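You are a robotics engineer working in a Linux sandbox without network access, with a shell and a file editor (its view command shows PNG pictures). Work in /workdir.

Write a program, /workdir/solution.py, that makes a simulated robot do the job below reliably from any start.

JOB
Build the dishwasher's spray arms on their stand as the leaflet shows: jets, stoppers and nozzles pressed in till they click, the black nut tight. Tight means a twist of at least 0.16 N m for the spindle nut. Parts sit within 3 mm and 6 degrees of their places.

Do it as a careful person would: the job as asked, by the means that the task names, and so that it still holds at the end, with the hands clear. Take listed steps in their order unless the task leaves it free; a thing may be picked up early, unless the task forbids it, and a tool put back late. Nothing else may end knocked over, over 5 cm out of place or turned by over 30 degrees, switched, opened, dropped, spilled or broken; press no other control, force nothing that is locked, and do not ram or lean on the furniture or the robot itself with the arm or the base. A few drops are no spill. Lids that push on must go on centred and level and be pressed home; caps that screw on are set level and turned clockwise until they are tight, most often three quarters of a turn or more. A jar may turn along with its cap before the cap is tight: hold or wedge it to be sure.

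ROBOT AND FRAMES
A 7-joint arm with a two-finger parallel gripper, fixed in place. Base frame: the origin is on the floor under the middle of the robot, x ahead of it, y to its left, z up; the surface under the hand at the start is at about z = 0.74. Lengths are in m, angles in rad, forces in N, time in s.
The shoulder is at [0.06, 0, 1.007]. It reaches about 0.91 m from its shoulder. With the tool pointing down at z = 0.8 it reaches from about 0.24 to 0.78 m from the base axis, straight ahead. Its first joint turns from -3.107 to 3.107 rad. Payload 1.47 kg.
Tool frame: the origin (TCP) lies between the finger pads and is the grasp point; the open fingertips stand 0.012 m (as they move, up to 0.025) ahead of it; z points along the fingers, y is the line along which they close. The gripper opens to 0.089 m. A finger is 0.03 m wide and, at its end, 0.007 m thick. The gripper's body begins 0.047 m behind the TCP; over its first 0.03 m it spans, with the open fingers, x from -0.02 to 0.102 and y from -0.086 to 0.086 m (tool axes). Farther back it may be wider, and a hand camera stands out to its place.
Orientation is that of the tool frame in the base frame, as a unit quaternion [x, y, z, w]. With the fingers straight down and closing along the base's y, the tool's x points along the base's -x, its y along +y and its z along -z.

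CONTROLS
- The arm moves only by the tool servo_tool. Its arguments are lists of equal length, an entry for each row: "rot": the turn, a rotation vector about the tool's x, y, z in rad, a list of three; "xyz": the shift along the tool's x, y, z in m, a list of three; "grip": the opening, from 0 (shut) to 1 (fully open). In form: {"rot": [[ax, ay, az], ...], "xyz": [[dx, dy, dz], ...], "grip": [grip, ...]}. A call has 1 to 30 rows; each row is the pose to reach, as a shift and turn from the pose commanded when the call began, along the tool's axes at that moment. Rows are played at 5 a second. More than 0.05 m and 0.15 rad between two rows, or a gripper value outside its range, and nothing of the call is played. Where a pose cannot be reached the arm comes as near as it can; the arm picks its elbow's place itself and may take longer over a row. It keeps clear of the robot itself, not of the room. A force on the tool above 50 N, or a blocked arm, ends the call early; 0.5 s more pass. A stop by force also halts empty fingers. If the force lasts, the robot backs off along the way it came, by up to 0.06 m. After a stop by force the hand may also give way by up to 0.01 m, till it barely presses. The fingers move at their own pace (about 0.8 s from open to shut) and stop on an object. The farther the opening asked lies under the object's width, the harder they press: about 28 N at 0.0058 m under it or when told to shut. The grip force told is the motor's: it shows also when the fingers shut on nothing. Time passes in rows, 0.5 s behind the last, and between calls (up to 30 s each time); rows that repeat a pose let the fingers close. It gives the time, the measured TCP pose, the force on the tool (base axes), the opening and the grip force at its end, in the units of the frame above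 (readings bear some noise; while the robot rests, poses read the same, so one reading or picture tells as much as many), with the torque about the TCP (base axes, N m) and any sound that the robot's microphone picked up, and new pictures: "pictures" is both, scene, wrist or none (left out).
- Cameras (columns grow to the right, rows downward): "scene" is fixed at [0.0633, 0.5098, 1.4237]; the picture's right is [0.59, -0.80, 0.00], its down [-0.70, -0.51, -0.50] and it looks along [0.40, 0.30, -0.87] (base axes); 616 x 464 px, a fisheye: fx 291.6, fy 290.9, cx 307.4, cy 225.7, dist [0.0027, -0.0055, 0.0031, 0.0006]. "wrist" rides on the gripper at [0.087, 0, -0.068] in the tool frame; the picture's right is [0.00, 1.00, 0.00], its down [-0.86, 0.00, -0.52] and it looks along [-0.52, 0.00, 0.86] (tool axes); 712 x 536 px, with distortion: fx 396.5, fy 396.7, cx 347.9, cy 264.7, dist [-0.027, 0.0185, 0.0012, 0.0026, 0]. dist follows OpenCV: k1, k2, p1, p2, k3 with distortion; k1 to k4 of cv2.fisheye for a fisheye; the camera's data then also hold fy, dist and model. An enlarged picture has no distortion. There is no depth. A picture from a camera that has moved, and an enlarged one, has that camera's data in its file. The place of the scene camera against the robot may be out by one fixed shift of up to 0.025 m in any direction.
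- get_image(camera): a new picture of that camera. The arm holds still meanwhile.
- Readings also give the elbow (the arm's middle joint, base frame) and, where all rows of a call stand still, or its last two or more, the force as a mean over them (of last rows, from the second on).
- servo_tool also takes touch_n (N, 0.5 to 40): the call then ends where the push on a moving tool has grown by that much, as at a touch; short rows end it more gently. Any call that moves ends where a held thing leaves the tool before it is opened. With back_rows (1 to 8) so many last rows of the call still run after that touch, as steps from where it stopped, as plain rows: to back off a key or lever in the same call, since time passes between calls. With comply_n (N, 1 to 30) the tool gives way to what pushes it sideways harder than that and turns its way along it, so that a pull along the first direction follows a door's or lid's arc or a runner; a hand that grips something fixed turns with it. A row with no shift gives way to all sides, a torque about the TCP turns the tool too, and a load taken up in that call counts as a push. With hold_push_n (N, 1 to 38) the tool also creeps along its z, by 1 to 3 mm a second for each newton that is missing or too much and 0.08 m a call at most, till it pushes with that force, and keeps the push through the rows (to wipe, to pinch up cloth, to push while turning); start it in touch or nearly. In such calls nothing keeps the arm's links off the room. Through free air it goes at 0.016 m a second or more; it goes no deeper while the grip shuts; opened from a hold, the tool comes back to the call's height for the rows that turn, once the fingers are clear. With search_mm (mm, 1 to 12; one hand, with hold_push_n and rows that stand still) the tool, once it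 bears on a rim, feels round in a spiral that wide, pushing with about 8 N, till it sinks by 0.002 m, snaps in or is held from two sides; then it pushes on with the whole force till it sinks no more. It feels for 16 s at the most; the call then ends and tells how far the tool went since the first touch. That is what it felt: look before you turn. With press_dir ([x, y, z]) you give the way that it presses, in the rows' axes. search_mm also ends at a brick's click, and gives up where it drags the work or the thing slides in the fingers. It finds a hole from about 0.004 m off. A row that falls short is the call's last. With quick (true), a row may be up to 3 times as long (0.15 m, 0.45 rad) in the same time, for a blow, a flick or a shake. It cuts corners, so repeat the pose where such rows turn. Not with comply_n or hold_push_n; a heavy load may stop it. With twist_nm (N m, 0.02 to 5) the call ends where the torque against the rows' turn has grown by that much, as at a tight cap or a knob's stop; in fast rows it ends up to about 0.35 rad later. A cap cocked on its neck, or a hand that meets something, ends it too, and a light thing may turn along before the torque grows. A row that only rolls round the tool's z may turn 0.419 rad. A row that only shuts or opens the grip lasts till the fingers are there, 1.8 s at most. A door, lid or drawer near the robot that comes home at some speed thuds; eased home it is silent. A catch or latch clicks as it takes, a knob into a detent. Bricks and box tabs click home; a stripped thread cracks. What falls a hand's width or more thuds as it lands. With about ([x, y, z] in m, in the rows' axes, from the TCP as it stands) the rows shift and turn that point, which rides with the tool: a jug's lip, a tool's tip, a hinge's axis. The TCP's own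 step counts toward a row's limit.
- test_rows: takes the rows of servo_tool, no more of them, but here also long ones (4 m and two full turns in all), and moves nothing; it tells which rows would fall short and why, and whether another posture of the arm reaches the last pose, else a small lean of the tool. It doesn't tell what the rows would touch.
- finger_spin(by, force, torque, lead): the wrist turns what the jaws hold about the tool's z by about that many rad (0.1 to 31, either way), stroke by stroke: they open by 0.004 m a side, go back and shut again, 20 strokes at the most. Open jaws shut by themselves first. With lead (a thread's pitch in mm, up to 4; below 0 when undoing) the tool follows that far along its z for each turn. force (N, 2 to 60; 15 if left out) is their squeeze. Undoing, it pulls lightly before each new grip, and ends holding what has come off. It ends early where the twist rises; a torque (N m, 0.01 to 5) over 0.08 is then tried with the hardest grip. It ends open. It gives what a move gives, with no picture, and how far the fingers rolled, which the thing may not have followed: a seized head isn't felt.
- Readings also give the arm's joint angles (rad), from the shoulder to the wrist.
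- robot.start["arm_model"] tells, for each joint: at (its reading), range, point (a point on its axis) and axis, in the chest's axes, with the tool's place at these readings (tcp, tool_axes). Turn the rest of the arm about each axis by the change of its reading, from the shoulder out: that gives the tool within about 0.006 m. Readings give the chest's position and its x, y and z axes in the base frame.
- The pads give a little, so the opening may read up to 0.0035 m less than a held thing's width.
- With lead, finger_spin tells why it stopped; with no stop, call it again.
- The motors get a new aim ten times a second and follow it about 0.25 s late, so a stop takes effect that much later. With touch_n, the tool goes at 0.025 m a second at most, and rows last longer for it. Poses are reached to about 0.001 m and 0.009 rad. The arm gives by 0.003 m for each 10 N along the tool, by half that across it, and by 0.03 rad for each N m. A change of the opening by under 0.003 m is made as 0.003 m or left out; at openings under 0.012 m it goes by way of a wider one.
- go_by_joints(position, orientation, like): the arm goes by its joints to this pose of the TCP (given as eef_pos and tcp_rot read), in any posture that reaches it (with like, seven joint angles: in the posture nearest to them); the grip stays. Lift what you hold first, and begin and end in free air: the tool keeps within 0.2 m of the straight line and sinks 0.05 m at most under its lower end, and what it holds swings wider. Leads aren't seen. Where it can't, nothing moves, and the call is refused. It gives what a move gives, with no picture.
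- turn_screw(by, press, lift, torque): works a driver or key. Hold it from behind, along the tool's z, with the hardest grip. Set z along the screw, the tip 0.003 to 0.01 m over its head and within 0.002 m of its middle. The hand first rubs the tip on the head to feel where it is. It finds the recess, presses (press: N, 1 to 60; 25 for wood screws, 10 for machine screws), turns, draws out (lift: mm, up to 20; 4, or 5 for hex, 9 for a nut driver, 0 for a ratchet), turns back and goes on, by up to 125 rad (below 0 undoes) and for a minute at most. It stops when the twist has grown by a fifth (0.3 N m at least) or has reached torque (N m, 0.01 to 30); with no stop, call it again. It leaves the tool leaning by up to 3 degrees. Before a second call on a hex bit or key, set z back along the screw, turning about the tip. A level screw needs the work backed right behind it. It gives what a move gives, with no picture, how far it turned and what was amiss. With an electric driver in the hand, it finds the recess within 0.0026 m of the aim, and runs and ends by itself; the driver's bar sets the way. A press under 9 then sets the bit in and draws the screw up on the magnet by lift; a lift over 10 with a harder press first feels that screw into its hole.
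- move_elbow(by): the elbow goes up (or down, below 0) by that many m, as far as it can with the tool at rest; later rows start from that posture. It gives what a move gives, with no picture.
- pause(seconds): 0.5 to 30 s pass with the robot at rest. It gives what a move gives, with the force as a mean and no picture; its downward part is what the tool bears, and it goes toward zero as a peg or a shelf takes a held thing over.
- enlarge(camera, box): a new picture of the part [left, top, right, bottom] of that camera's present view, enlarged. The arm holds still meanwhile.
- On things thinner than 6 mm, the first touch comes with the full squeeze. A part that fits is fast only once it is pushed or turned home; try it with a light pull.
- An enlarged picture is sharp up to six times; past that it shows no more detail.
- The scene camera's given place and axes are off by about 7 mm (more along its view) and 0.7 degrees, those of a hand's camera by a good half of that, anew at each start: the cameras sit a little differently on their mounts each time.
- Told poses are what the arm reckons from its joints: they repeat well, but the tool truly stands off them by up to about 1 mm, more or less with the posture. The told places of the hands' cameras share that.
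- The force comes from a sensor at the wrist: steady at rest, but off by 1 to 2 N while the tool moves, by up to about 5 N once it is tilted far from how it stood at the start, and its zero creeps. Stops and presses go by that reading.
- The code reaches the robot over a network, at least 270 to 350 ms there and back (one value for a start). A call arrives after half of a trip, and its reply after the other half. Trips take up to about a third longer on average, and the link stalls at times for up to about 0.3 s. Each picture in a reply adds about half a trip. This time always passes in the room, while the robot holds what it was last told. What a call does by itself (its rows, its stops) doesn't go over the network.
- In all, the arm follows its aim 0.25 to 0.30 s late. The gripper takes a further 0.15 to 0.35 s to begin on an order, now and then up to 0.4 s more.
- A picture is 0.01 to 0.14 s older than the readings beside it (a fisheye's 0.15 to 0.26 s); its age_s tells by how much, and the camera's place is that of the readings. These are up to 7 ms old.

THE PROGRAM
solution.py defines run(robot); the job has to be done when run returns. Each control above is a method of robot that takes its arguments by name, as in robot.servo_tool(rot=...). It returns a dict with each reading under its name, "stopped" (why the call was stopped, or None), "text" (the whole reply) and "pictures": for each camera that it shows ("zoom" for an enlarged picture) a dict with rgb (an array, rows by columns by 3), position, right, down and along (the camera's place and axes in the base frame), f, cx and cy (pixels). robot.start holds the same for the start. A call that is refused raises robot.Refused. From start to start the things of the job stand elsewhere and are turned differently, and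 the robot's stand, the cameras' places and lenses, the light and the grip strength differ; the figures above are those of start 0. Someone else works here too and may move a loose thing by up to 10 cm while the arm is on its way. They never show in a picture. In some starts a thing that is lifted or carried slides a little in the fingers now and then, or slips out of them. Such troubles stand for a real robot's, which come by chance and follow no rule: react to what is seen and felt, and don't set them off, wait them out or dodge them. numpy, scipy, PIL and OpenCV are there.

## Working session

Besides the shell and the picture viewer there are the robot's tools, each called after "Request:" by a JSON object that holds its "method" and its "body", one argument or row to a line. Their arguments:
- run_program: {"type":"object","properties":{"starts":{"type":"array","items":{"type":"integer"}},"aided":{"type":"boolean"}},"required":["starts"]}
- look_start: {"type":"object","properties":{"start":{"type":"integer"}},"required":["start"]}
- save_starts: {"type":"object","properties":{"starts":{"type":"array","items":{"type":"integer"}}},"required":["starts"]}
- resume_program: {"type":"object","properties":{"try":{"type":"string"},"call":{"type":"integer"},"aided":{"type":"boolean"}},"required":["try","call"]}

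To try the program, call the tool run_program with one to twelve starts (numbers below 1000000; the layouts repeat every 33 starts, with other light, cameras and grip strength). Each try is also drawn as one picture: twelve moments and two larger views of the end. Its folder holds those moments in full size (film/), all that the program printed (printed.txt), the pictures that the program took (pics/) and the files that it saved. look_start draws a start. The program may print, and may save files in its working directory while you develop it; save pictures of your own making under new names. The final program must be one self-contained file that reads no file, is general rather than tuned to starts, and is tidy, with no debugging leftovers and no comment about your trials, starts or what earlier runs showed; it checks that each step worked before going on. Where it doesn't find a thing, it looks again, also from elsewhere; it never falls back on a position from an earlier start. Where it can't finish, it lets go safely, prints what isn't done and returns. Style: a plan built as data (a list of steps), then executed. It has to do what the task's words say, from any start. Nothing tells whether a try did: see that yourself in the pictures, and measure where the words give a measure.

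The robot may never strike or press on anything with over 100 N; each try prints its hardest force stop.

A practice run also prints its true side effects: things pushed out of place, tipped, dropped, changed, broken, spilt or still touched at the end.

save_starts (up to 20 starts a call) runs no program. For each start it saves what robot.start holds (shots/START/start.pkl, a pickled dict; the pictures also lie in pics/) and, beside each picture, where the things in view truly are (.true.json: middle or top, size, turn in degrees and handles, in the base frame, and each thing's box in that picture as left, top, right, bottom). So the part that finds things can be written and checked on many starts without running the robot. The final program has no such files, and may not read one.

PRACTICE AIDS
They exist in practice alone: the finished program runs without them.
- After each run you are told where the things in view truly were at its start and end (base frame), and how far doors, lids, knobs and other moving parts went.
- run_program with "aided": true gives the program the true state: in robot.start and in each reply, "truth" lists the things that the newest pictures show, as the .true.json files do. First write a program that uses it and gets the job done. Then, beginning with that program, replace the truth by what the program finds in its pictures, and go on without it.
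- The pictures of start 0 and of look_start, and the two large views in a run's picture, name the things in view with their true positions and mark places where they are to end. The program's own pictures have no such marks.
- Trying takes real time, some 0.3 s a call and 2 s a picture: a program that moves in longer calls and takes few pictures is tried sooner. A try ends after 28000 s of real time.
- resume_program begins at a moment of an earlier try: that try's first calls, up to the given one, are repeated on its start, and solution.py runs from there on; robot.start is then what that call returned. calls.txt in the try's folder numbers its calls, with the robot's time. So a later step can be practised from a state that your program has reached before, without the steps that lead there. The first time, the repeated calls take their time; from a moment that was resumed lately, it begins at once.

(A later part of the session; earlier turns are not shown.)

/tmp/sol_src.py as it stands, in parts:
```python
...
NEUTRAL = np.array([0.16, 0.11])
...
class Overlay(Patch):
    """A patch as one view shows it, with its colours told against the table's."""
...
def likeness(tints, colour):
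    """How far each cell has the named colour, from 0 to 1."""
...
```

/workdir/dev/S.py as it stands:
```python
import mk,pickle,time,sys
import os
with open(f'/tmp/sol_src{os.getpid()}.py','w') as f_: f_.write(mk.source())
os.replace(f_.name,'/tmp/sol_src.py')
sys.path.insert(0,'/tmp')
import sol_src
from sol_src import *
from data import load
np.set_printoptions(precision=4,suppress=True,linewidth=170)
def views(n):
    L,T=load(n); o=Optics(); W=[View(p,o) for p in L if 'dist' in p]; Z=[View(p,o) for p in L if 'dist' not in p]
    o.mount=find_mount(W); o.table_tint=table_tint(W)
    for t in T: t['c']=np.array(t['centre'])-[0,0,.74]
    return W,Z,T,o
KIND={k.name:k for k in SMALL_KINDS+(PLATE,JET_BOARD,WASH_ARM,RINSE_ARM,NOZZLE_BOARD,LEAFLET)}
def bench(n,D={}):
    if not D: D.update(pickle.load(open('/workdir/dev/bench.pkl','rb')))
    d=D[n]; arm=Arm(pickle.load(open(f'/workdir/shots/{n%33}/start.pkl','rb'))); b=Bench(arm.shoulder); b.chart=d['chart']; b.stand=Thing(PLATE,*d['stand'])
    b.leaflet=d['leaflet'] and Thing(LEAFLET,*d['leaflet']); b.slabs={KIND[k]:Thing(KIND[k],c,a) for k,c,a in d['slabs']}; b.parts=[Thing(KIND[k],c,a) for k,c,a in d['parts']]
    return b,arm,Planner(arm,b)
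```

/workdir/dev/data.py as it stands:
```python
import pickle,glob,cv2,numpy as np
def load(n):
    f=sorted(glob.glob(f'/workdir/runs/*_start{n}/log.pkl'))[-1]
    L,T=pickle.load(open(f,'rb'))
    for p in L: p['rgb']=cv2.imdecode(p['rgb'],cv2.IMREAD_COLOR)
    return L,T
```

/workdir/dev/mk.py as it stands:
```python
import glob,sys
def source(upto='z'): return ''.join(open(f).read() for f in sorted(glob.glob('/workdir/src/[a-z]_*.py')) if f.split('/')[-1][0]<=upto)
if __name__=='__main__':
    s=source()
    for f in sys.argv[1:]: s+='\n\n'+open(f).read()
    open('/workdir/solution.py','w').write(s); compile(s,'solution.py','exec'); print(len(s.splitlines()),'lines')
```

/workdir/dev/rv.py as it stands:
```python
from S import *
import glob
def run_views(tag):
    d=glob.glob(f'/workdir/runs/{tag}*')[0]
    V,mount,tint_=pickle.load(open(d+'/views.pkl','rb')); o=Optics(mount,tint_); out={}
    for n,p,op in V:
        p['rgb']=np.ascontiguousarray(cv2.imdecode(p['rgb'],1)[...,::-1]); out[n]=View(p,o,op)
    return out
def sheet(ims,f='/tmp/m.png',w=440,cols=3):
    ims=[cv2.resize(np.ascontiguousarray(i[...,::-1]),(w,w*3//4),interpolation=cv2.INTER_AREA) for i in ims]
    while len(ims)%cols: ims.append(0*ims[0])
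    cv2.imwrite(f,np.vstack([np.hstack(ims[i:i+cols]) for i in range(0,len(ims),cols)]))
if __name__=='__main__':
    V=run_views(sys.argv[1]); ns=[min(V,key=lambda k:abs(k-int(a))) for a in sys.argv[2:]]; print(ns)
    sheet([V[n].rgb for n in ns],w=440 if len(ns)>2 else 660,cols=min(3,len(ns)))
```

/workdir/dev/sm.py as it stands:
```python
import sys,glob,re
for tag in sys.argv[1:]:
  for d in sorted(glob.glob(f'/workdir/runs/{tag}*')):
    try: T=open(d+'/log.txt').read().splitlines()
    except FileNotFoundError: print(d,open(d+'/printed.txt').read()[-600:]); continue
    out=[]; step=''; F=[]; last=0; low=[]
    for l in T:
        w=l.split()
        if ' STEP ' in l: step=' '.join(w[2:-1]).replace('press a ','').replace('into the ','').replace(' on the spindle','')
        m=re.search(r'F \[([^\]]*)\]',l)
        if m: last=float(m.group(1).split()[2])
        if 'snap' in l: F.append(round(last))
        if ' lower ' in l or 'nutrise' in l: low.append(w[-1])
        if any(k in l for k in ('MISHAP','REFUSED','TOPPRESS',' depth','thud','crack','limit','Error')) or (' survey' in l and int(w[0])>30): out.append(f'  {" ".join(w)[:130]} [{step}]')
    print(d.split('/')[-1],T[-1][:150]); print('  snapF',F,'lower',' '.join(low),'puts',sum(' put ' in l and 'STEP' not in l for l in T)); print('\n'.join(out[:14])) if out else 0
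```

```bash
cd /workdir; cat src/e_arm.py; cd dev; python3 sm.py 035
```

```text
# ---------------------------------------------------------------------------------------------
# The arm: its shape, its postures and its ways
# ---------------------------------------------------------------------------------------------


def box_points(x, y, z, step):
    points = grid(span(*x, step), span(*y, step), span(*z, step))
    low, high = points.min(0), points.max(0)
    return points[((points == low) | (points == high))[:, [0, 2]].any(1)]


def mirrored(points):
    return np.r_[points, points * [1, -1, 1]]


@lru_cache(maxsize=None)
def finger_points(opening):
    """Points on the fingers, in the tool's frame."""
    tip, y, half = fingertip(opening), opening / 2, PAD_HALF_WIDTH + 0.001
    arc = span(0, np.pi / 2, 0.4)
    edge = np.r_[grid(span(0, half - PAD_CORNER, 0.003), [tip]),
                 np.c_[half - PAD_CORNER * (1 - np.sin(arc)), tip - PAD_CORNER * (1 - np.cos(arc))],
                 grid([half], span(tip - 0.045, tip - PAD_CORNER, 0.005))]
    edge = np.r_[edge, edge * [-1, 1]]
    plates = [np.insert(edge, 1, y + depth, axis=1) for depth in (0.0, 0.0037, 0.0073)]
    rib = box_points((-0.009, 0.009), (y + 0.011, y + 0.0145), (tip - 0.045, tip - 0.012), 0.006)
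    joint = box_points((-0.018, 0.018), (y, y + 0.018), (tip - 0.06, tip - 0.042), 0.009)
    return mirrored(np.concatenate(plates + [rib, joint]))


@lru_cache(maxsize=None)
def body_points(opening):
    """Points on the rest of the hand and on its camera, in the tool's frame."""
    tip, y = fingertip(opening), opening / 2
    links = np.r_[box_points((-0.012, 0.012), (y, y + 0.03), (tip - 0.075, tip - 0.056), 0.012),
                  box_points((-0.008, 0.008), (0.05, 0.058 + 0.32 * opening), (-0.1, tip - 0.068), 0.012)]
    return np.r_[mirrored(links),
                 box_points((-0.021, 0.027), (-0.053, 0.053), (-0.077, -0.046), 0.012),
                 box_points((-0.027, 0.027), (-0.053, 0.053), (-0.15, -0.077), 0.012),
                 box_points((-0.057, -0.033), (-0.03, 0.03), (-0.135, -0.087), 0.012),
                 box_points((0.075, 0.112), (-0.016, 0.016), (-0.1, -0.058), 0.016),
                 box_points((-0.05, 0.05), (-0.04, 0.04), (-0.25, -0.15), 0.025)]


def hand_points(opening):
    opening = round(opening, 3)
    return np.r_[finger_points(opening)[::5], body_points(opening)]


class Arm:
    """The arm's kinematics, from the model that the robot tells."""

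    def __init__(self, start):
        model, chest = start["arm_model"], np.array(start["chest axes"]).T
        origin = np.array(start["chest position"]) - TABLE_HEIGHT * UP
        self.zero, self.limits = np.array(model["at"]), np.array(model["range"])
        self.points = np.array(model["point"]) @ chest.T + origin
        self.axes = np.array([unit(chest @ axis) for axis in model["axis"]])
        self.cross = np.array([np.cross(np.eye(3), axis) for axis in self.axes])
        self.cross2 = self.cross @ self.cross
        self.tcp = chest @ model["tcp"] + origin
        self.tool = Rotation.from_matrix(chest @ np.array(model["tool_axes"]).T).as_matrix()
        self.shoulder = self.points[0]
        scene = start["pictures"].get("scene")
        self.scene_camera = np.array(scene["position"] if scene else 9 * UP) - TABLE_HEIGHT * UP

    def pose(self, q):
        """The TCP, the tool's axes, and each joint's place and axis."""
        change = (q - self.zero)[:, None, None]
        turns = np.eye(3) + np.sin(change) * self.cross + (1 - np.cos(change)) * self.cross2
        axes, shift = np.eye(3), np.zeros(3)
        joints, spins = np.empty((7, 3)), np.empty((7, 3))
        for i in range(7):
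            joints[i], spins[i] = axes @ self.points[i] + shift, axes @ self.axes[i]
            axes = axes @ turns[i]
            shift = joints[i] - axes @ self.points[i]
        return axes @ self.tcp + shift, axes @ self.tool, joints, spins

    def solve(self, place, axes, seed, margin=0.1):
        """Joint angles for a pose, reached from the seed with the elbow kept as it is, or None."""
        q = np.array(seed, float)
        for count in range(50):
            tcp, tool, joints, spins = self.pose(q)
            error = np.append(place - tcp, 0.3 * cv2.Rodrigues(axes @ tool.T)[0])
            (a, b, c), (x, y, z) = spins.T, (tcp - joints).T
            jacobian = np.array([b * z - c * y, c * x - a * z, a * y - b * x, 0.3 * a, 0.3 * b, 0.3 * c])
            inverse = jacobian.T @ np.linalg.inv(jacobian @ jacobian.T + 1e-4 * np.eye(6))
            pull = (seed[2] - q[2]) * np.eye(7)[2] * (count < 35)
            step = pull + inverse @ (error - jacobian @ pull)
            size = np.abs(step).max()
            q = np.clip(q + step * min(1.0, 0.4 / max(size, 1e-9)),
                        self.limits[:, 0] + margin, self.limits[:, 1] - margin)
            if size < 2e-3:
                break
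        return q if np.linalg.norm(error) < 1e-3 else None

    def postures(self, place, axes):
        """The postures in which the arm reaches a pose with some reach to spare."""
        wrist = place - 0.247 * axes[:, 2] - self.shoulder
        if np.linalg.norm(wrist) > 0.72:
            return
        azimuth = bearing(wrist)
        roll = wrap(azimuth - bearing(np.cross(UP, axes[:, 1])))
        if axes[2, 2] < -0.55:
            seeds = [(azimuth, 0, 0, 1.7, 0, 1.2, roll), (azimuth, 0, 0, 2.5, 0, 0.2, roll),
                     (azimuth, -0.4, 0, 2.7, 0, -0.3, roll)]
        else:
            side = np.sign(roll)
            seeds = [(azimuth - 0.8 * side * swivel, 0.5, side * swivel, 2.3, -side * 1.7, 1.2, side * 2.6)
                     for swivel in (0.0, 0.6)]
        found = []
        for seed in seeds:
            q = self.solve(place, axes, seed)
            if q is None or any(np.abs(q - other).max() < 0.3 for other in found):
                continue
            found.append(q)
            if self.follows(q, place + 0.012 * level(azimuth), axes) is not None:
                yield q

    def follows(self, q, place, axes):
        """The posture at a pose nearby, if the arm gets there without much ado."""
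        near = self.solve(place, axes, q, 0.05)
        return near if near is not None and np.abs(near - q).max() < 0.5 else None

    def links_clear(self, q, obstacles):
        tcp, tool, joints, _ = self.pose(q)
        flange = tcp - 0.247 * tool[:, 2]
        line = np.r_[np.linspace(joints[3], joints[5], 8), np.linspace(joints[5], flange, 3)]
        hand = np.linspace(flange, tcp, 4)
        return (obstacles.clears(line, 0.07) and self.off_own_body(hand, joints)
                and np.linalg.norm(np.r_[line, hand] - self.scene_camera, axis=1).min() > 0.14)

    def off_own_body(self, points, joints):
        body = np.r_[np.linspace(self.shoulder - 0.3 * UP, self.shoulder, 5),
                     np.linspace(self.shoulder, joints[3], 5)]
        return np.linalg.norm(points[:, None] - body, axis=2).min() > 0.14

    def clear(self, q, points, obstacles, margin):
        tcp, tool = self.pose(q)[:2]
        return obstacles.clears(tcp + points @ tool.T, margin) and self.links_clear(q, obstacles)

    def ways(self, start, goal, points, obstacles):
        """Lists of postures that lead to the goal, clear of the obstacles."""
        margin = next((m for m in (0.03, 0.02, 0.012, 0.006) if
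                       all(self.clear(q, points, obstacles, m + 0.002) for q in (start, goal))), 0.003)

        def free(a, b):
            count = 2 + int(np.abs(b - a).max() / 0.03)
            shares = np.random.default_rng(0).permutation(np.linspace(0, 1, count)[1:-1])
            return all(self.clear(a + share * (b - a), points, obstacles, margin) for share in shares)

        def raised(q, lift):
            tcp, tool = self.pose(q)[:2]
            return self.solve(tcp + lift * UP, tool, q, 0.03)

        def routes():
            yield []
            for lift in (0.05, 0.1, 0.18):
                ends = [raised(start, lift), raised(goal, lift)]
                middle = raised((start + goal) / 2, lift)
                yield from ([middle], ends[:1], ends[1:], ends, [ends[0], middle, ends[1]])
            chance = np.random.default_rng(1)
            for _ in range(150):
                middle = (start + goal) / 2 + chance.normal(0, [0.3, 0.3, 0.1, 0.4, 0.5, 0.5, 0.5])
                middle = np.clip(middle, self.limits[:, 0] + 0.1, self.limits[:, 1] - 0.1)
                yield [middle] if chance.random() < 0.5 else [raised(start, 0.08), middle, raised(goal, 0.08)]

        for route in routes():
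            way = [start, *route, goal]
            if all(q is not None for q in route) and all(free(a, b) for a, b in zip(way, way[1:])):
                yield [q for a, b in zip(way, way[1:]) for q in self.legs(a, b)]

    def legs(self, a, b):
        """A move by the joints, cut into legs on which the tool keeps near a straight line."""
        track = np.array([self.pose(a + share * (b - a))[0] for share in np.linspace(0, 1, 7)])
        bulge = np.linalg.norm(track - np.linspace(track[0], track[-1], 7), axis=1).max()
        sag = min(track[0, 2], track[-1, 2]) - track[:, 2].min()
        if bulge < 0.1 and sag < 0.025 and np.abs(b - a).max() < 1.7:
            return [b]
        return self.legs(a, (a + b) / 2) + self.legs((a + b) / 2, b)
035_start10 266 END 419s cpu 19 {'go_by_joints': 140, 'get_image': 25, 'enlarge': 37, 'servo_tool': 199}
  snapF [13, 13, 14] lower -1.7 0.0 puts 2
  1 REFUSED go_by_joints it found no way there; nothing moved [find the stand and the parts]
  219 MISHAP the fingers find no room at the jet [jet wash arm at +0.090 m]
  231 MISHAP the fingers find no room at the jet [jet wash arm at +0.090 m]
  242 MISHAP the fingers find no room at the jet [jet wash arm at +0.090 m]
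  254 MISHAP the fingers find no room at the jet [jet wash arm at +0.090 m]
  265 MISHAP the fingers find no room at the jet [jet wash arm at +0.090 m]
035_start13 778 END 1425s cpu 74 {'go_by_joints': 372, 'get_image': 121, 'enlarge': 60, 'servo_tool': 681, 'finger_spin': 120}
  snapF [15, 12, 15, 12, 17, 13, 17, 18, 9, 11, 11] lower -2.3 0.1 -1.0 -0.1 0.7 0.5 8.4 1.0 puts 4
  32 MISHAP the nozzle isn't where it was [clear the stand]
  382 depth 6.9 [stopper wash arm at +0.170 m]
  401 TOPPRESS [stopper wash arm at +0.170 m]
  570 MISHAP the nozzle isn't where it was [nozzle rinse arm at -0.122 m]
  631 survey ['jet board', 'nozzle board'] True 0 {'jet': 0, 'stopper': 0, 'nozzle': 0, 'spacer': 0, 'bearing ring': 0, 'spindle nut [nozzle rinse arm at +0.122 m]
  649 survey ['jet board', 'nozzle board'] True 3 {'jet': 0, 'stopper': 0, 'nozzle': 0, 'spacer': 0, 'bearing ring': 0, 'spindle nut [nozzle rinse arm at +0.122 m]
  649 MISHAP no nozzle is to be seen [nozzle rinse arm at +0.122 m]
  662 survey ['jet board', 'nozzle board'] True 0 {'jet': 0, 'stopper': 0, 'nozzle': 0, 'spacer': 0, 'bearing ring': 0, 'spindle nut [nozzle rinse arm at +0.122 m]
  681 survey ['jet board', 'nozzle board'] True 3 {'jet': 0, 'stopper': 0, 'nozzle': 0, 'spacer': 0, 'bearing ring': 1, 'spindle nut [nozzle rinse arm at +0.122 m]
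  681 MISHAP no nozzle is to be seen [nozzle rinse arm at +0.122 m]
  694 survey ['jet board', 'nozzle board'] True 2 {'jet': 0, 'stopper': 0, 'nozzle': 0, 'spacer': 0, 'bearing ring': 0, 'spindle nut [nozzle rinse arm at +0.122 m]
  713 survey ['jet board', 'nozzle board'] True 3 {'jet': 0, 'stopper': 0, 'nozzle': 0, 'spacer': 0, 'bearing ring': 2, 'spindle nut [nozzle rinse arm at +0.122 m]
  713 MISHAP no nozzle is to be seen [nozzle rinse arm at +0.122 m]
  726 survey ['jet board', 'nozzle board'] True 0 {'jet': 0, 'stopper': 0, 'nozzle': 0, 'spacer': 0, 'bearing ring': 0, 'spindle nut [nozzle rinse arm at +0.122 m]
035_start2 531 END 817s cpu 31 {'go_by_joints': 231, 'get_image': 36, 'enlarge': 56, 'servo_tool': 459}
  snapF [10, 10, 15, 16, 17, 11, 19, 19] lower -1.4 -0.0 puts 4
  145 MISHAP the fingers missed the jet [jet wash arm at +0.050 m]
  272 REFUSED go_by_joints it found no way there; nothing moved [jet wash arm at -0.130 m]
  351 REFUSED go_by_joints it found no way there; nothing moved [stopper wash arm at -0.170 m]
  353 REFUSED go_by_joints it found no way there; nothing moved [stopper wash arm at -0.170 m]
  355 REFUSED go_by_joints it found no way there; nothing moved [stopper wash arm at -0.170 m]
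  356 REFUSED go_by_joints it found no way there; nothing moved [stopper wash arm at -0.170 m]
  357 REFUSED go_by_joints it found no way there; nothing moved [stopper wash arm at -0.170 m]
  359 REFUSED go_by_joints it found no way there; nothing moved [stopper wash arm at -0.170 m]
  361 REFUSED go_by_joints it found no way there; nothing moved [stopper wash arm at -0.170 m]
  362 REFUSED go_by_joints it found no way there; nothing moved [stopper wash arm at -0.170 m]
  363 REFUSED go_by_joints it found no way there; nothing moved [stopper wash arm at -0.170 m]
  364 REFUSED go_by_joints it found no way there; nothing moved [stopper wash arm at -0.170 m]
  366 REFUSED go_by_joints it found no way there; nothing moved [stopper wash arm at -0.170 m]
  367 REFUSED go_by_joints it found no way there; nothing moved [stopper wash arm at -0.170 m]
035_start25 545 END 838s cpu 37 {'go_by_joints': 226, 'get_image': 51, 'enlarge': 48, 'servo_tool': 476}
  snapF [16, 16, 14, 13, 15, 15, 20] lower 39.8 -2.1 -0.2 puts 6
  31 MISHAP the nozzle isn't where it was [clear the stand]
  61 MISHAP the nozzle isn't where it was [clear the stand]
  92 MISHAP the bearing ring doesn't go down the spindle [put the bearing ring]
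  447 depth 8.6 [stopper wash arm at -0.170 m]
  470 TOPPRESS [stopper wash arm at -0.170 m]
  476 MISHAP the stopper isn't where it was [stopper wash arm at +0.170 m]
  488 survey ['jet board', 'rinse arm', 'nozzle board'] True 0 {'jet': 0, 'stopper': 1, 'nozzle': 4, 'spacer': 1, 'bearing ring': 1, [stopper wash arm at +0.170 m]
  493 MISHAP the stopper isn't where it was [stopper wash arm at +0.170 m]
  505 survey ['jet board', 'rinse arm', 'nozzle board'] True 0 {'jet': 0, 'stopper': 1, 'nozzle': 4, 'spacer': 1, 'bearing ring': 1, [stopper wash arm at +0.170 m]
  510 MISHAP the stopper isn't where it was [stopper wash arm at +0.170 m]
  522 survey ['jet board', 'rinse arm', 'nozzle board'] True 0 {'jet': 0, 'stopper': 1, 'nozzle': 4, 'spacer': 1, 'bearing ring': 1, [stopper wash arm at +0.170 m]
  527 MISHAP the stopper isn't where it was [stopper wash arm at +0.170 m]
  539 survey ['jet board', 'rinse arm', 'nozzle board'] True 0 {'jet': 0, 'stopper': 1, 'nozzle': 4, 'spacer': 1, 'bearing ring': 1, [stopper wash arm at +0.170 m]
  544 MISHAP the stopper isn't where it was [stopper wash arm at +0.170 m]
```

```bash
cd /workdir/dev; export OMP_NUM_THREADS=1; awk '$1>=205 && $1<=232' ../runs/035_start10/log.txt | cut -c1-170; python3 rv.py 035_start10 212 215 218
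```

```text
208 STEP press a jet into the wash arm at +0.090 m 350s
215   refit jet [303.  446.7  18. ] [-1.2 -2.4  4.2] 1.12 [0.93]
217   refit jet [301.8 444.3  22.2] [ 0.9  1.9 -4.2] -1.12 [0.91]
219   refit jet [302.8 446.2  18. ] [-1.  -1.5  4.2] 1.1 [0.93]
219 MISHAP the fingers find no room at the jet
227   refit jet [301.7 444.6  22.2] [ 0.9  1.2 -4.2] -1.1 [0.92]
229   refit jet [302.6 445.9  18. ] [-0.7 -1.6  4.2] 1.11 [0.93]
231   refit jet [302.  444.3  22.2] [ 1.   1.6 -4.2] -1.11 [0.91]
231 MISHAP the fingers find no room at the jet
[212, 215, 217]
```

View /tmp/m.png

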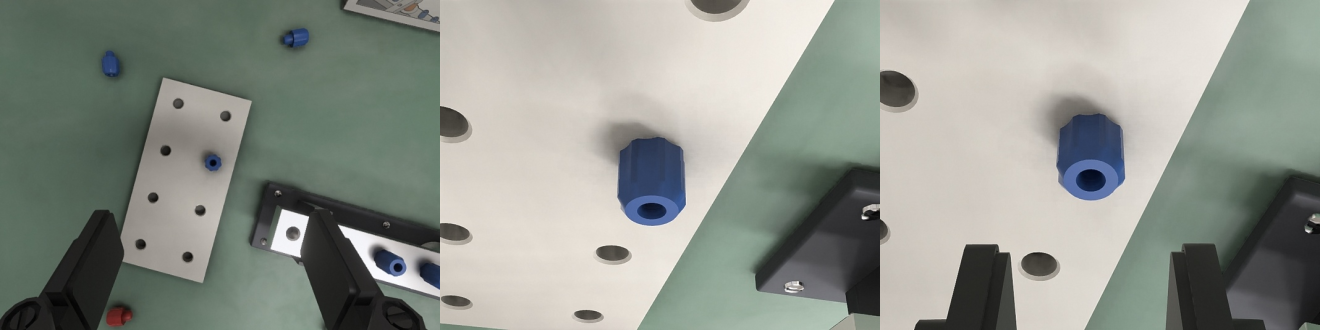

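```bash
cd /workdir/dev; export OMP_NUM_THREADS=1; awk '$1>=20 && $1<=100' ../runs/035_start25/log.txt | grep -v ' mv ' | cut -c1-150; awk '$1>=470 && $1<=494' ../runs/035_start25/log.txt | grep -v ' mv '| cut -c1-150; python3 rv.py 035_start25 28 31 58 61 474 476
```

```text
24   rim 21.0 [488.3 348.9  30. ] [0.2 0.3 0. ]
24  stand [488.9 349.4   4. ] -90.04093703728701 mount [ 0.0043  0.0028  0.0067  0.0004 -0.0002  0.0029]
24 STEP clear the stand 40s
31 MISHAP the nozzle isn't where it was
31   refit nozzle [512.1 321.1  14.7] [0. 0. 0.] 0.0 [0.15]
42   refit nozzle [544.2 407.1   6.7] [0.8 0.2 0. ] 0.02 [0.91]
43  grip nozzle [545.  407.3   6.7] [ 0.03 -1.    0.  ] ready True lean -0.055 roll -0.08 shift -0.015 op 0.019
53  put nozzle [679.8 180.    6.7]
61 MISHAP the nozzle isn't where it was
61   refit nozzle [512.3 320.6  14.7] [0. 0. 0.] 0.0 [0.32]
62 STEP put the bearing ring on the spindle 90s
68   rim 15.6 [332.7 193.    9. ] [0.2 0.2 0. ]
68   refit bearing ring [332.1 193.4   4.5] [ 0.8 -0.2  0. ] 0.0 [0.84]
69  grip bearing ring [333.  193.2   4.5] [0. 0. 1.] ready True lean 0.0 roll 0.0 shift 0.0 op 0.042
75   held 15.6 [ 0.   0.  16.4] [ 6.7  0.5 -1.7] [ 0.24  -0.005  0.029]
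91   lower 39.8
92 MISHAP the bearing ring doesn't go down the spindle
99  put bearing ring [339.8 180.    4.5]
470   TOPPRESS
470 STEP press a stopper into the wash arm at +0.170 m 730s
476 MISHAP the stopper isn't where it was
476   refit stopper [656.3 397.7   8.2] [0. 0. 0.] 0.0 [0.13]
488  survey ['jet board', 'rinse arm', 'nozzle board'] True 0 {'jet': 0, 'stopper': 1, 'nozzle': 4, 'spacer': 1, 'bearing ring': 1, 'spindle nut': 1}
493 MISHAP the stopper isn't where it was
493   refit stopper [656.5 397.4   8.2] [0. 0. 0.] 0.0 [0.21]
[27, 31, 57, 61, 473, 476]
```

View /tmp/m.png

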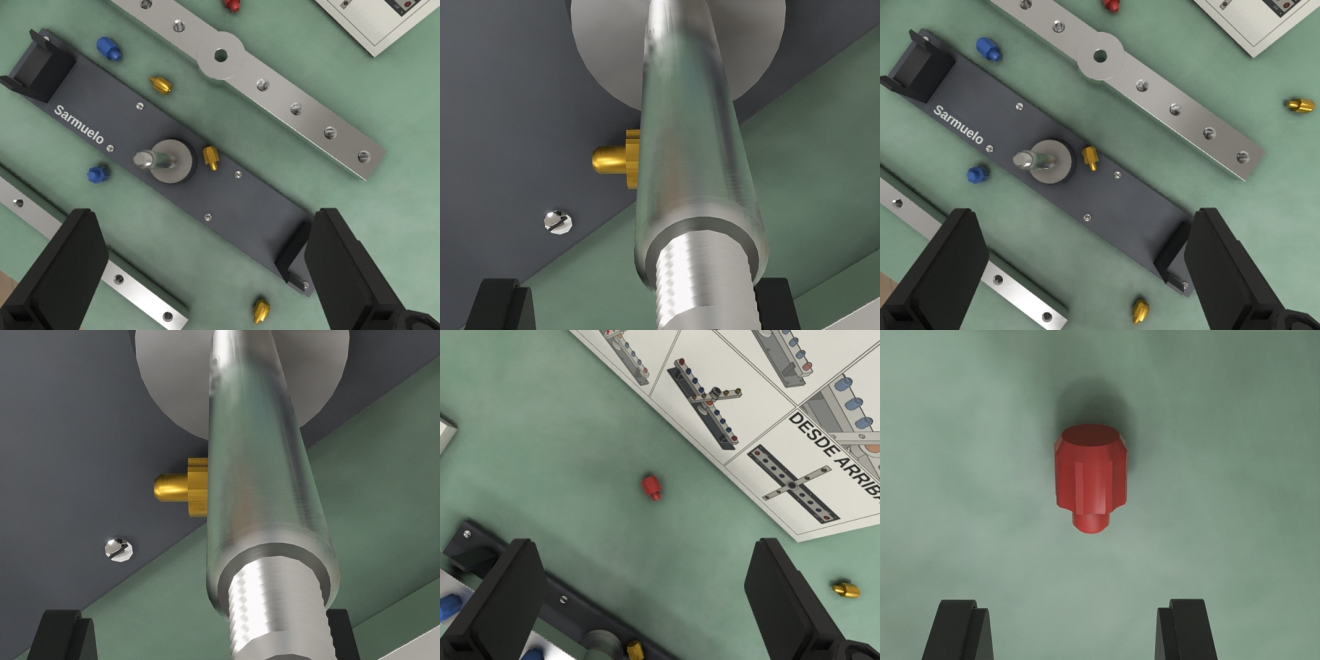

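```bash
cd /workdir/dev; export OMP_NUM_THREADS=1; awk '$1>=130 && $1<=150' ../runs/035_start2/log.txt | cut -c1-150; awk '$1>=470 && $1<=500' ../runs/035_start2/log.txt | grep -v ' mv '| cut -c1-150; python3 rv.py 035_start2 138 141 478 481 487 490
```

```text
130     mv [256.8 413.7  76.9] d [ 0.7  0.5 -0.3] F [2.9 1.3 0.7] T [-0.03  0.03 -0.14] o 16.7 
134 STEP press a jet into the wash arm at +0.050 m 230s
141   refit jet [-16.4 534.6   8.2] [ 1.  -0.9  0. ] 0.03 [0.96]
142  grip jet [-15.4 533.7   8.2] [-0.76  0.66  0.  ] ready True lean -0.14 roll 0.0 shift -0.015 op 0.027
143     mv [-28.2 544.5  27.8] d [-0.2 -0.1 -0. ] F [ 0.   0.  -0.2] T [-0.02  0.04 -0.02] o 27.2 
144     mv [-28.2 544.6  27.9] d [-0.2 -0.   0.1] F [ 0.1  0.  -0.2] T [-0.03  0.05 -0.02] o 0.0 
145 MISHAP the fingers missed the jet
474   refit spacer [400.3 224.4  13. ] [-4.6 -4.5 -0.5] 2.32 [0.61]
478   rim 12.5 [400.2 223.5  26. ] [0.5 0.1 0. ]
478   refit spacer [395.7 219.9  12.5] [4.9 3.7 0.5] -2.32 [0.68]
482   refit spacer [400.6 223.6  13. ] [-5.3 -3.6 -0.5] 2.29 [0.63]
482 MISHAP the fingers find no room at the spacer
490   rim 12.5 [400.2 223.5  26. ] [0.6 0.2 0. ]
490   refit spacer [395.3 220.   12.5] [5.4 3.6 0.5] -2.29 [0.72]
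494   refit spacer [400.8 223.7  13. ] [-5.2 -3.6 -0.5] 2.3 [0.61]
498   rim 12.5 [400.3 223.5  26. ] [0.1 0.4 0. ]
498   refit spacer [395.5 220.1  12.5] [4.8 3.8 0.5] -2.3 [0.73]
498 MISHAP the fingers find no room at the spacer
[138, 141, 478, 482, 486, 490]
```

View /tmp/m.png

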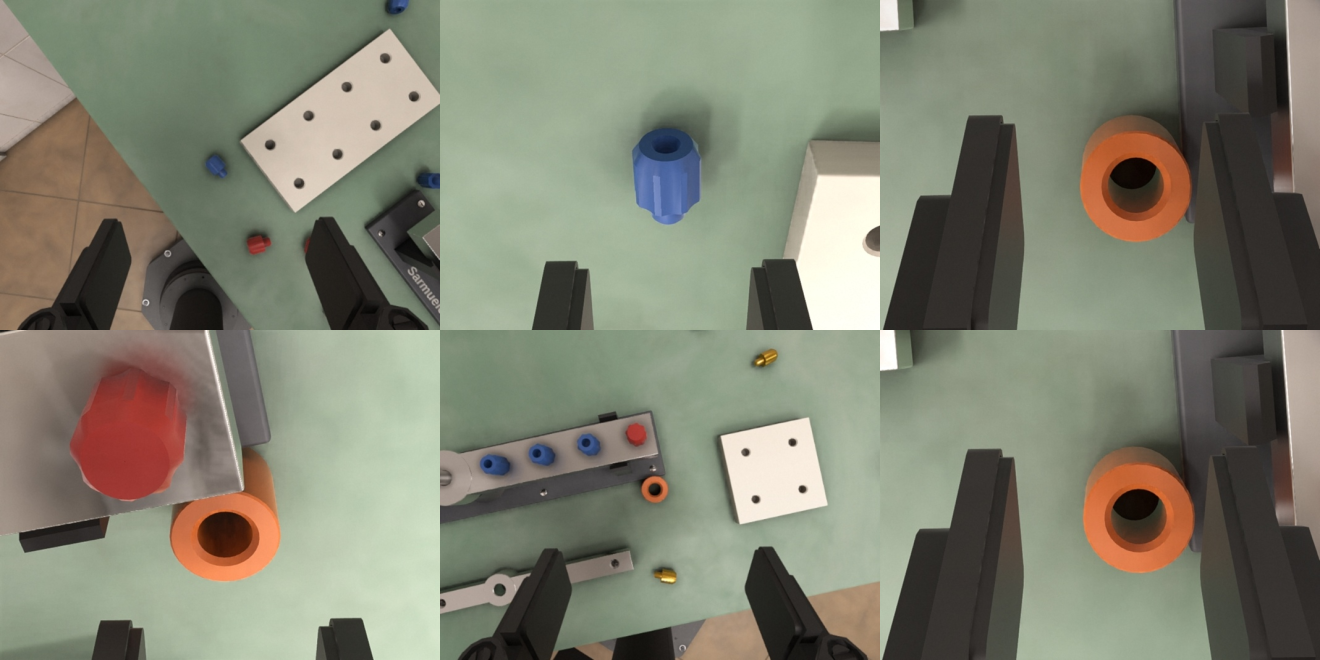

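```bash
cd /workdir/dev; export OMP_NUM_THREADS=1; cat S.py; awk '$1>=145 && $1<=160' ../runs/035_start2/log.txt | grep -v ' mv '| cut -c1-150;  awk '($1>=24 && $1<=70) || ($1>=560 && $1<=580)' ../runs/035_start13/log.txt | grep -v ' mv '| cut -c1-150
cat > t1.py <<'E'
from rv import *
V=run_views('035_start2'); ims=[]
for n in (474,478,482):
    v=V[n]; o=Overlay(v,np.array([.4005,.2235,.008]),.053,.0003)
    m=likeness(o.tints,'orange'); rgb=cv2.remap(v.rgb,o.pixels,None,1)
    ims+= [rgb, np.dstack([m*255]*3).astype(np.uint8)]
    a,b=o.tints[...,0]-NEUTRAL[0],o.tints[...,1]-NEUTRAL[1]; s=np.hypot(a,b); h=np.degrees(np.arctan2(b,a))
    print(n,np.percentile(h[s>.5],[5,25,50,75,95]).round(),np.percentile(s[s>.5],[5,50,95]).round(2),v.optics.table_tint)
V=run_views('035_start13')
for n in (28,32,566,570,622,625): ims.append(V[min(V,key=lambda k:abs(k-n))].rgb)
sheet(ims,w=330,cols=4)
E
python3 t1.py
```

```text
import mk,pickle,time,sys
import os
with open(f'/tmp/sol_src{os.getpid()}.py','w') as f_: f_.write(mk.source())
os.replace(f_.name,'/tmp/sol_src.py')
sys.path.insert(0,'/tmp')
import sol_src
from sol_src import *
from data import load
np.set_printoptions(precision=4,suppress=True,linewidth=170)
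def views(n):
    L,T=load(n); o=Optics(); W=[View(p,o) for p in L if 'dist' in p]; Z=[View(p,o) for p in L if 'dist' not in p]
    o.mount=find_mount(W); o.table_tint=table_tint(W)
    for t in T: t['c']=np.array(t['centre'])-[0,0,.74]
    return W,Z,T,o
KIND={k.name:k for k in SMALL_KINDS+(PLATE,JET_BOARD,WASH_ARM,RINSE_ARM,NOZZLE_BOARD,LEAFLET)}
def bench(n,D={}):
    if not D: D.update(pickle.load(open('/workdir/dev/bench.pkl','rb')))
    d=D[n]; arm=Arm(pickle.load(open(f'/workdir/shots/{n%33}/start.pkl','rb'))); b=Bench(arm.shoulder); b.chart=d['chart']; b.stand=Thing(PLATE,*d['stand'])
    b.leaflet=d['leaflet'] and Thing(LEAFLET,*d['leaflet']); b.slabs={KIND[k]:Thing(KIND[k],c,a) for k,c,a in d['slabs']}; b.parts=[Thing(KIND[k],c,a) for k,c,a in d['parts']]
    return b,arm,Planner(arm,b)
145 MISHAP the fingers missed the jet
152   refit jet [-59.8 621.4   8.2] [ 0.1 -1.8  0. ] 0.01 [0.95]
153  grip jet [-59.6 619.6   8.2] [0.61 0.79 0.  ] ready True lean -0.14 roll 0.0 shift -0.015 op 0.027
159   rim 6.6 [345.4 345.6  57. ] [1.7 1.4 0. ]
24   rim 21.0 [381.7 312.7  30. ] [ 1.1 -2.1  0. ]
24  stand [382.3 310.5   4. ] -45.02936421548505 mount [-0.0004  0.0023 -0.005   0.0014 -0.0027 -0.006 ]
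24 STEP clear the stand 40s
32 MISHAP the nozzle isn't where it was
32   refit nozzle [419.3 273.9  14.7] [0. 0. 0.] 0.0 [0.28]
33 STEP put the bearing ring on the spindle 51s
40   rim 15.6 [507.9 144.7   9. ] [0.2 0.2 0. ]
40   refit bearing ring [508.7 143.8   4.5] [-0.5  1.1  0. ] 0.0 [0.94]
41  grip bearing ring [508.2 144.9   4.5] [0. 0. 1.] ready True lean 0.0 roll 0.0 shift 0.0 op 0.042
47   held 15.6 [ 0.   0.  16.4] [ 2.2  0.1 -0.9] [-0.001  0.002 -0.   ]
50   lower -2.3
54   rim 15.6 [382.3 310.5  39. ] [0.1 1.3 0. ]
54 STEP put the wash arm on the spindle 87s
60   rim 6.6 [463.1 393.8  18. ] [ 0.9 -1.3  0. ]
60   refit wash arm [463.1 393.8   9. ] [ 0.9 -1.3  0. ] 0.0 []
61  grip wash arm [464.1 392.4   9. ] [-0.72  0.7   0.  ] ready True lean 0.0 roll 0.0 shift -0.04 op 0.046
69   held 6.6 [-40.   0.   7.] [-4.7  0.1  3. ] [-0.012  0.002  0.   ]
564 STEP press a nozzle into the rinse arm at -0.122 m 1039s
568   rinse 0.02
570 MISHAP the nozzle isn't where it was
573   rinse 0.019
578   refit nozzle [729.1 200.7   6.7] [-0.5 -0.7  0. ] 0.0 [0.89]
579  grip nozzle [728.6 200.    6.7] [0.53 0.85 0.  ] ready False lean 0.0 roll 0.0 shift 0.0 op 0.024
474 [-43. -37.  -6.  -3.  -2.] [0.52 0.81 0.98] [-0.1082 -0.163   4.9558]
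478 [-44. -41. -39. -38. -35.] [0.57 0.72 0.88] [-0.1082 -0.163   4.9558]
482 [-43. -37.  -7.  -3.  -2.] [0.53 0.8  0.97] [-0.1082 -0.163   4.9558]
```

View /tmp/m.png

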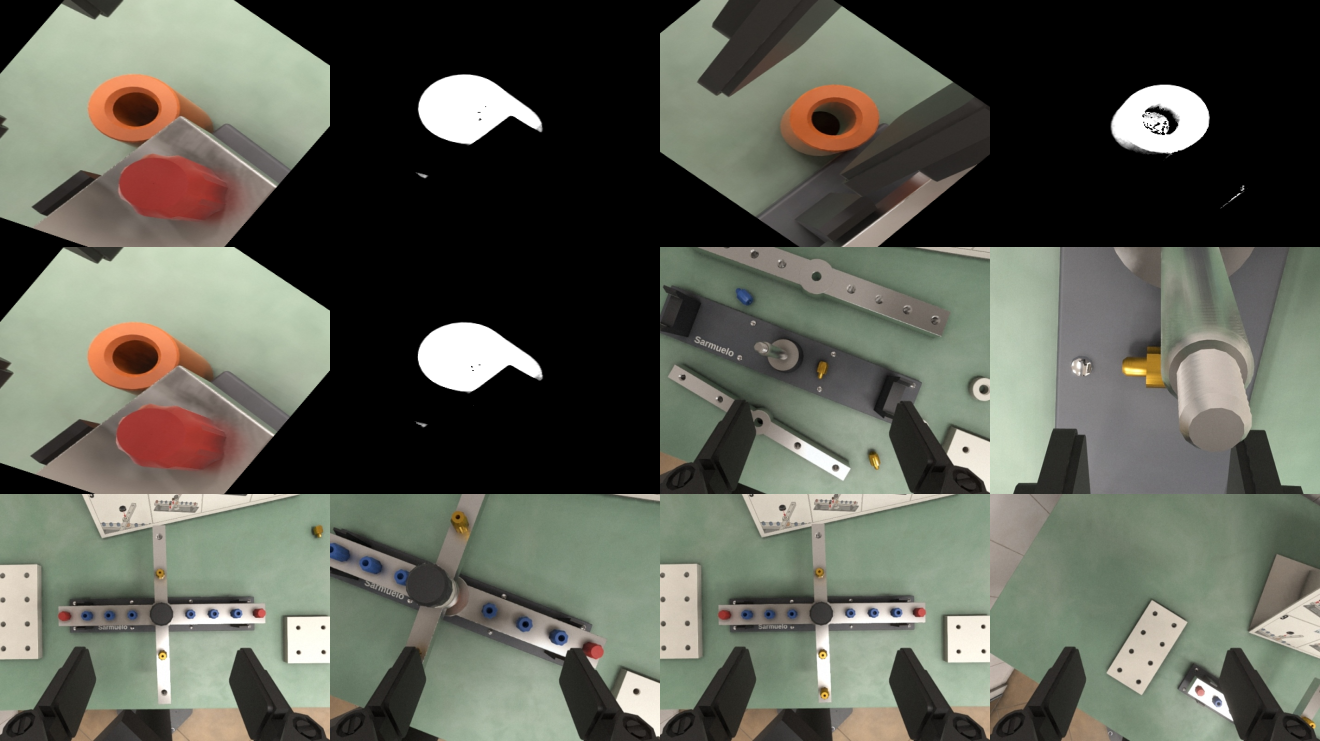

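```bash
cd /workdir/dev; export OMP_NUM_THREADS=1; awk '$1>=69 && $1<=93' ../runs/035_start25/log.txt | cut -c1-130; awk '$1>=345 && $1<=372' ../runs/035_start2/log.txt | cut -c1-100 | grep -v REFUSED; sed -n '349,370p' ../runs/035_start2/calls.txt | cut -c1-220; cat mk.py
```

```text
69  grip bearing ring [333.  193.2   4.5] [0. 0. 1.] ready True lean 0.0 roll 0.0 shift 0.0 op 0.042
70     mv [333.1 193.6  25.4] d [ 0.1  0.4 -0. ] F [ 0.   0.1 -0.3] T [-0.06  0.01  0.01] o 42.0 
71     mv [333.  193.6  25.4] d [ 0.   0.4 -0. ] F [ 0.1 -0.1  0. ] T [-0.02  0.02  0.01] o 30.8 
75   held 15.6 [ 0.   0.  16.4] [ 6.7  0.5 -1.7] [ 0.24  -0.005  0.029]
77     mv [481.3 344.  149.7] d [0.6 0.6 0. ] F [0.2 0.  0. ] T [-0.06  0.01  0.  ] o 30.8 
78     mv [483.6 345.  134.5] d [ 0.   0.  -0.2] F [ 3.4  2.8 -0.6] T [-0.05 -0.04 -0.02] o 30.8 touch
79     mv [483.5 344.8 134.4] d [-0.1 -0.2  1.7] F [4.6 3.7 0.3] T [ 0.   -0.09 -0.01] o 30.8 
81     mv [484.8 345.4 126. ] d [ 0.  0. -0.] F [ 3.7  3.  -0.1] T [-0.01 -0.06 -0.02] o 30.8 touch
82     mv [484.6 345.4 126. ] d [-0.2  0.   2. ] F [5.1 3.  2. ] T [-0.02 -0.11 -0.02] o 30.8 
84     mv [485.1 345.8 124. ] d [0.  0.  0.1] F [1.1 0.8 0.2] T [-0.1   0.03 -0.02] o 30.8 touch
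85     mv [485.2 345.8 124.1] d [0.1 0.  2.2] F [1.4 1.1 2.7] T [-0.1   0.01 -0.01] o 30.8 
87     mv [485.2 345.9 123.8] d [0.  0.  0.1] F [1.  0.9 0.2] T [-0.12  0.02 -0.02] o 30.8 touch
88     mv [485.1 345.8 123.8] d [-0.1 -0.1  2.1] F [1.3 1.1 2.7] T [-0.1   0.01 -0.01] o 30.8 
90     mv [485.2 345.9 123.8] d [0.  0.  0.3] F [0.8 0.7 0.9] T [-0.12  0.04 -0.01] o 30.8 touch
91     mv [485.2 345.9 123.8] d [0.  0.  2.3] F [-0.7 -0.7  3.5] T [-0.12  0.06 -0.01] o 30.8 
91   lower 39.8
92 MISHAP the bearing ring doesn't go down the spindle
345   refit stopper [ 95.7 461.8   8.2] [ 0.3 -1.4  0. ] -0.02 [0.95]
346  grip stopper [ 96.  460.4   8.2] [0.11 0.99 0.  ] ready True lean -0.14 roll 0.0 shift -0.015 o
347     mv [ 98.1 477.1  27.5] d [ 0.2  0.1 -0.3] F [ 0.2 -0.1  0.1] T [ 0.03  0.02 -0.03] o 26.9 
348     mv [ 98.1 477.2  27.5] d [ 0.2  0.2 -0.3] F [ 0.  -0.1  0.1] T [ 0.01 -0.01 -0.02] o 16.7 
369   rim 6.6 [189.9 501.1  57. ] [1.7 2.6 0. ]
371   rim 6.6 [191.6 503.7  57. ] [-0.2 -0.8  0. ]
371   held 6.6 [-1.9  0.  20.1] [ 0.3  0.1 -1. ] [0.001 0.008 0.007]
349 603.6 s go_by_joints
350 605.8 s go_by_joints
351 607.3 s go_by_joints
352 609.8 s go_by_joints
353 611.3 s go_by_joints
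354 613.7 s go_by_joints
355 616.5 s go_by_joints
356 616.8 s enlarge
357 618.5 s servo_tool
358 618.8 s enlarge
359 620.1 s servo_tool
360 621.6 s servo_tool
361 623.7 s servo_tool
362 625.2 s servo_tool
363 626.6 s servo_tool
364 628.1 s servo_tool
365 629.5 s servo_tool
366 631.0 s servo_tool
367 632.5 s servo_tool
368 634.0 s servo_tool
369 635.4 s servo_tool
370 636.9 s servo_tool
import glob,sys
def source(upto='z'): return ''.join(open(f).read() for f in sorted(glob.glob('/workdir/src/[a-z]_*.py')) if f.split('/')[-1][0]<=upto)
if __name__=='__main__':
    s=source()
    for f in sys.argv[1:]: s+='\n\n'+open(f).read()
    open('/workdir/solution.py','w').write(s); compile(s,'solution.py','exec'); print(len(s.splitlines()),'lines')
```

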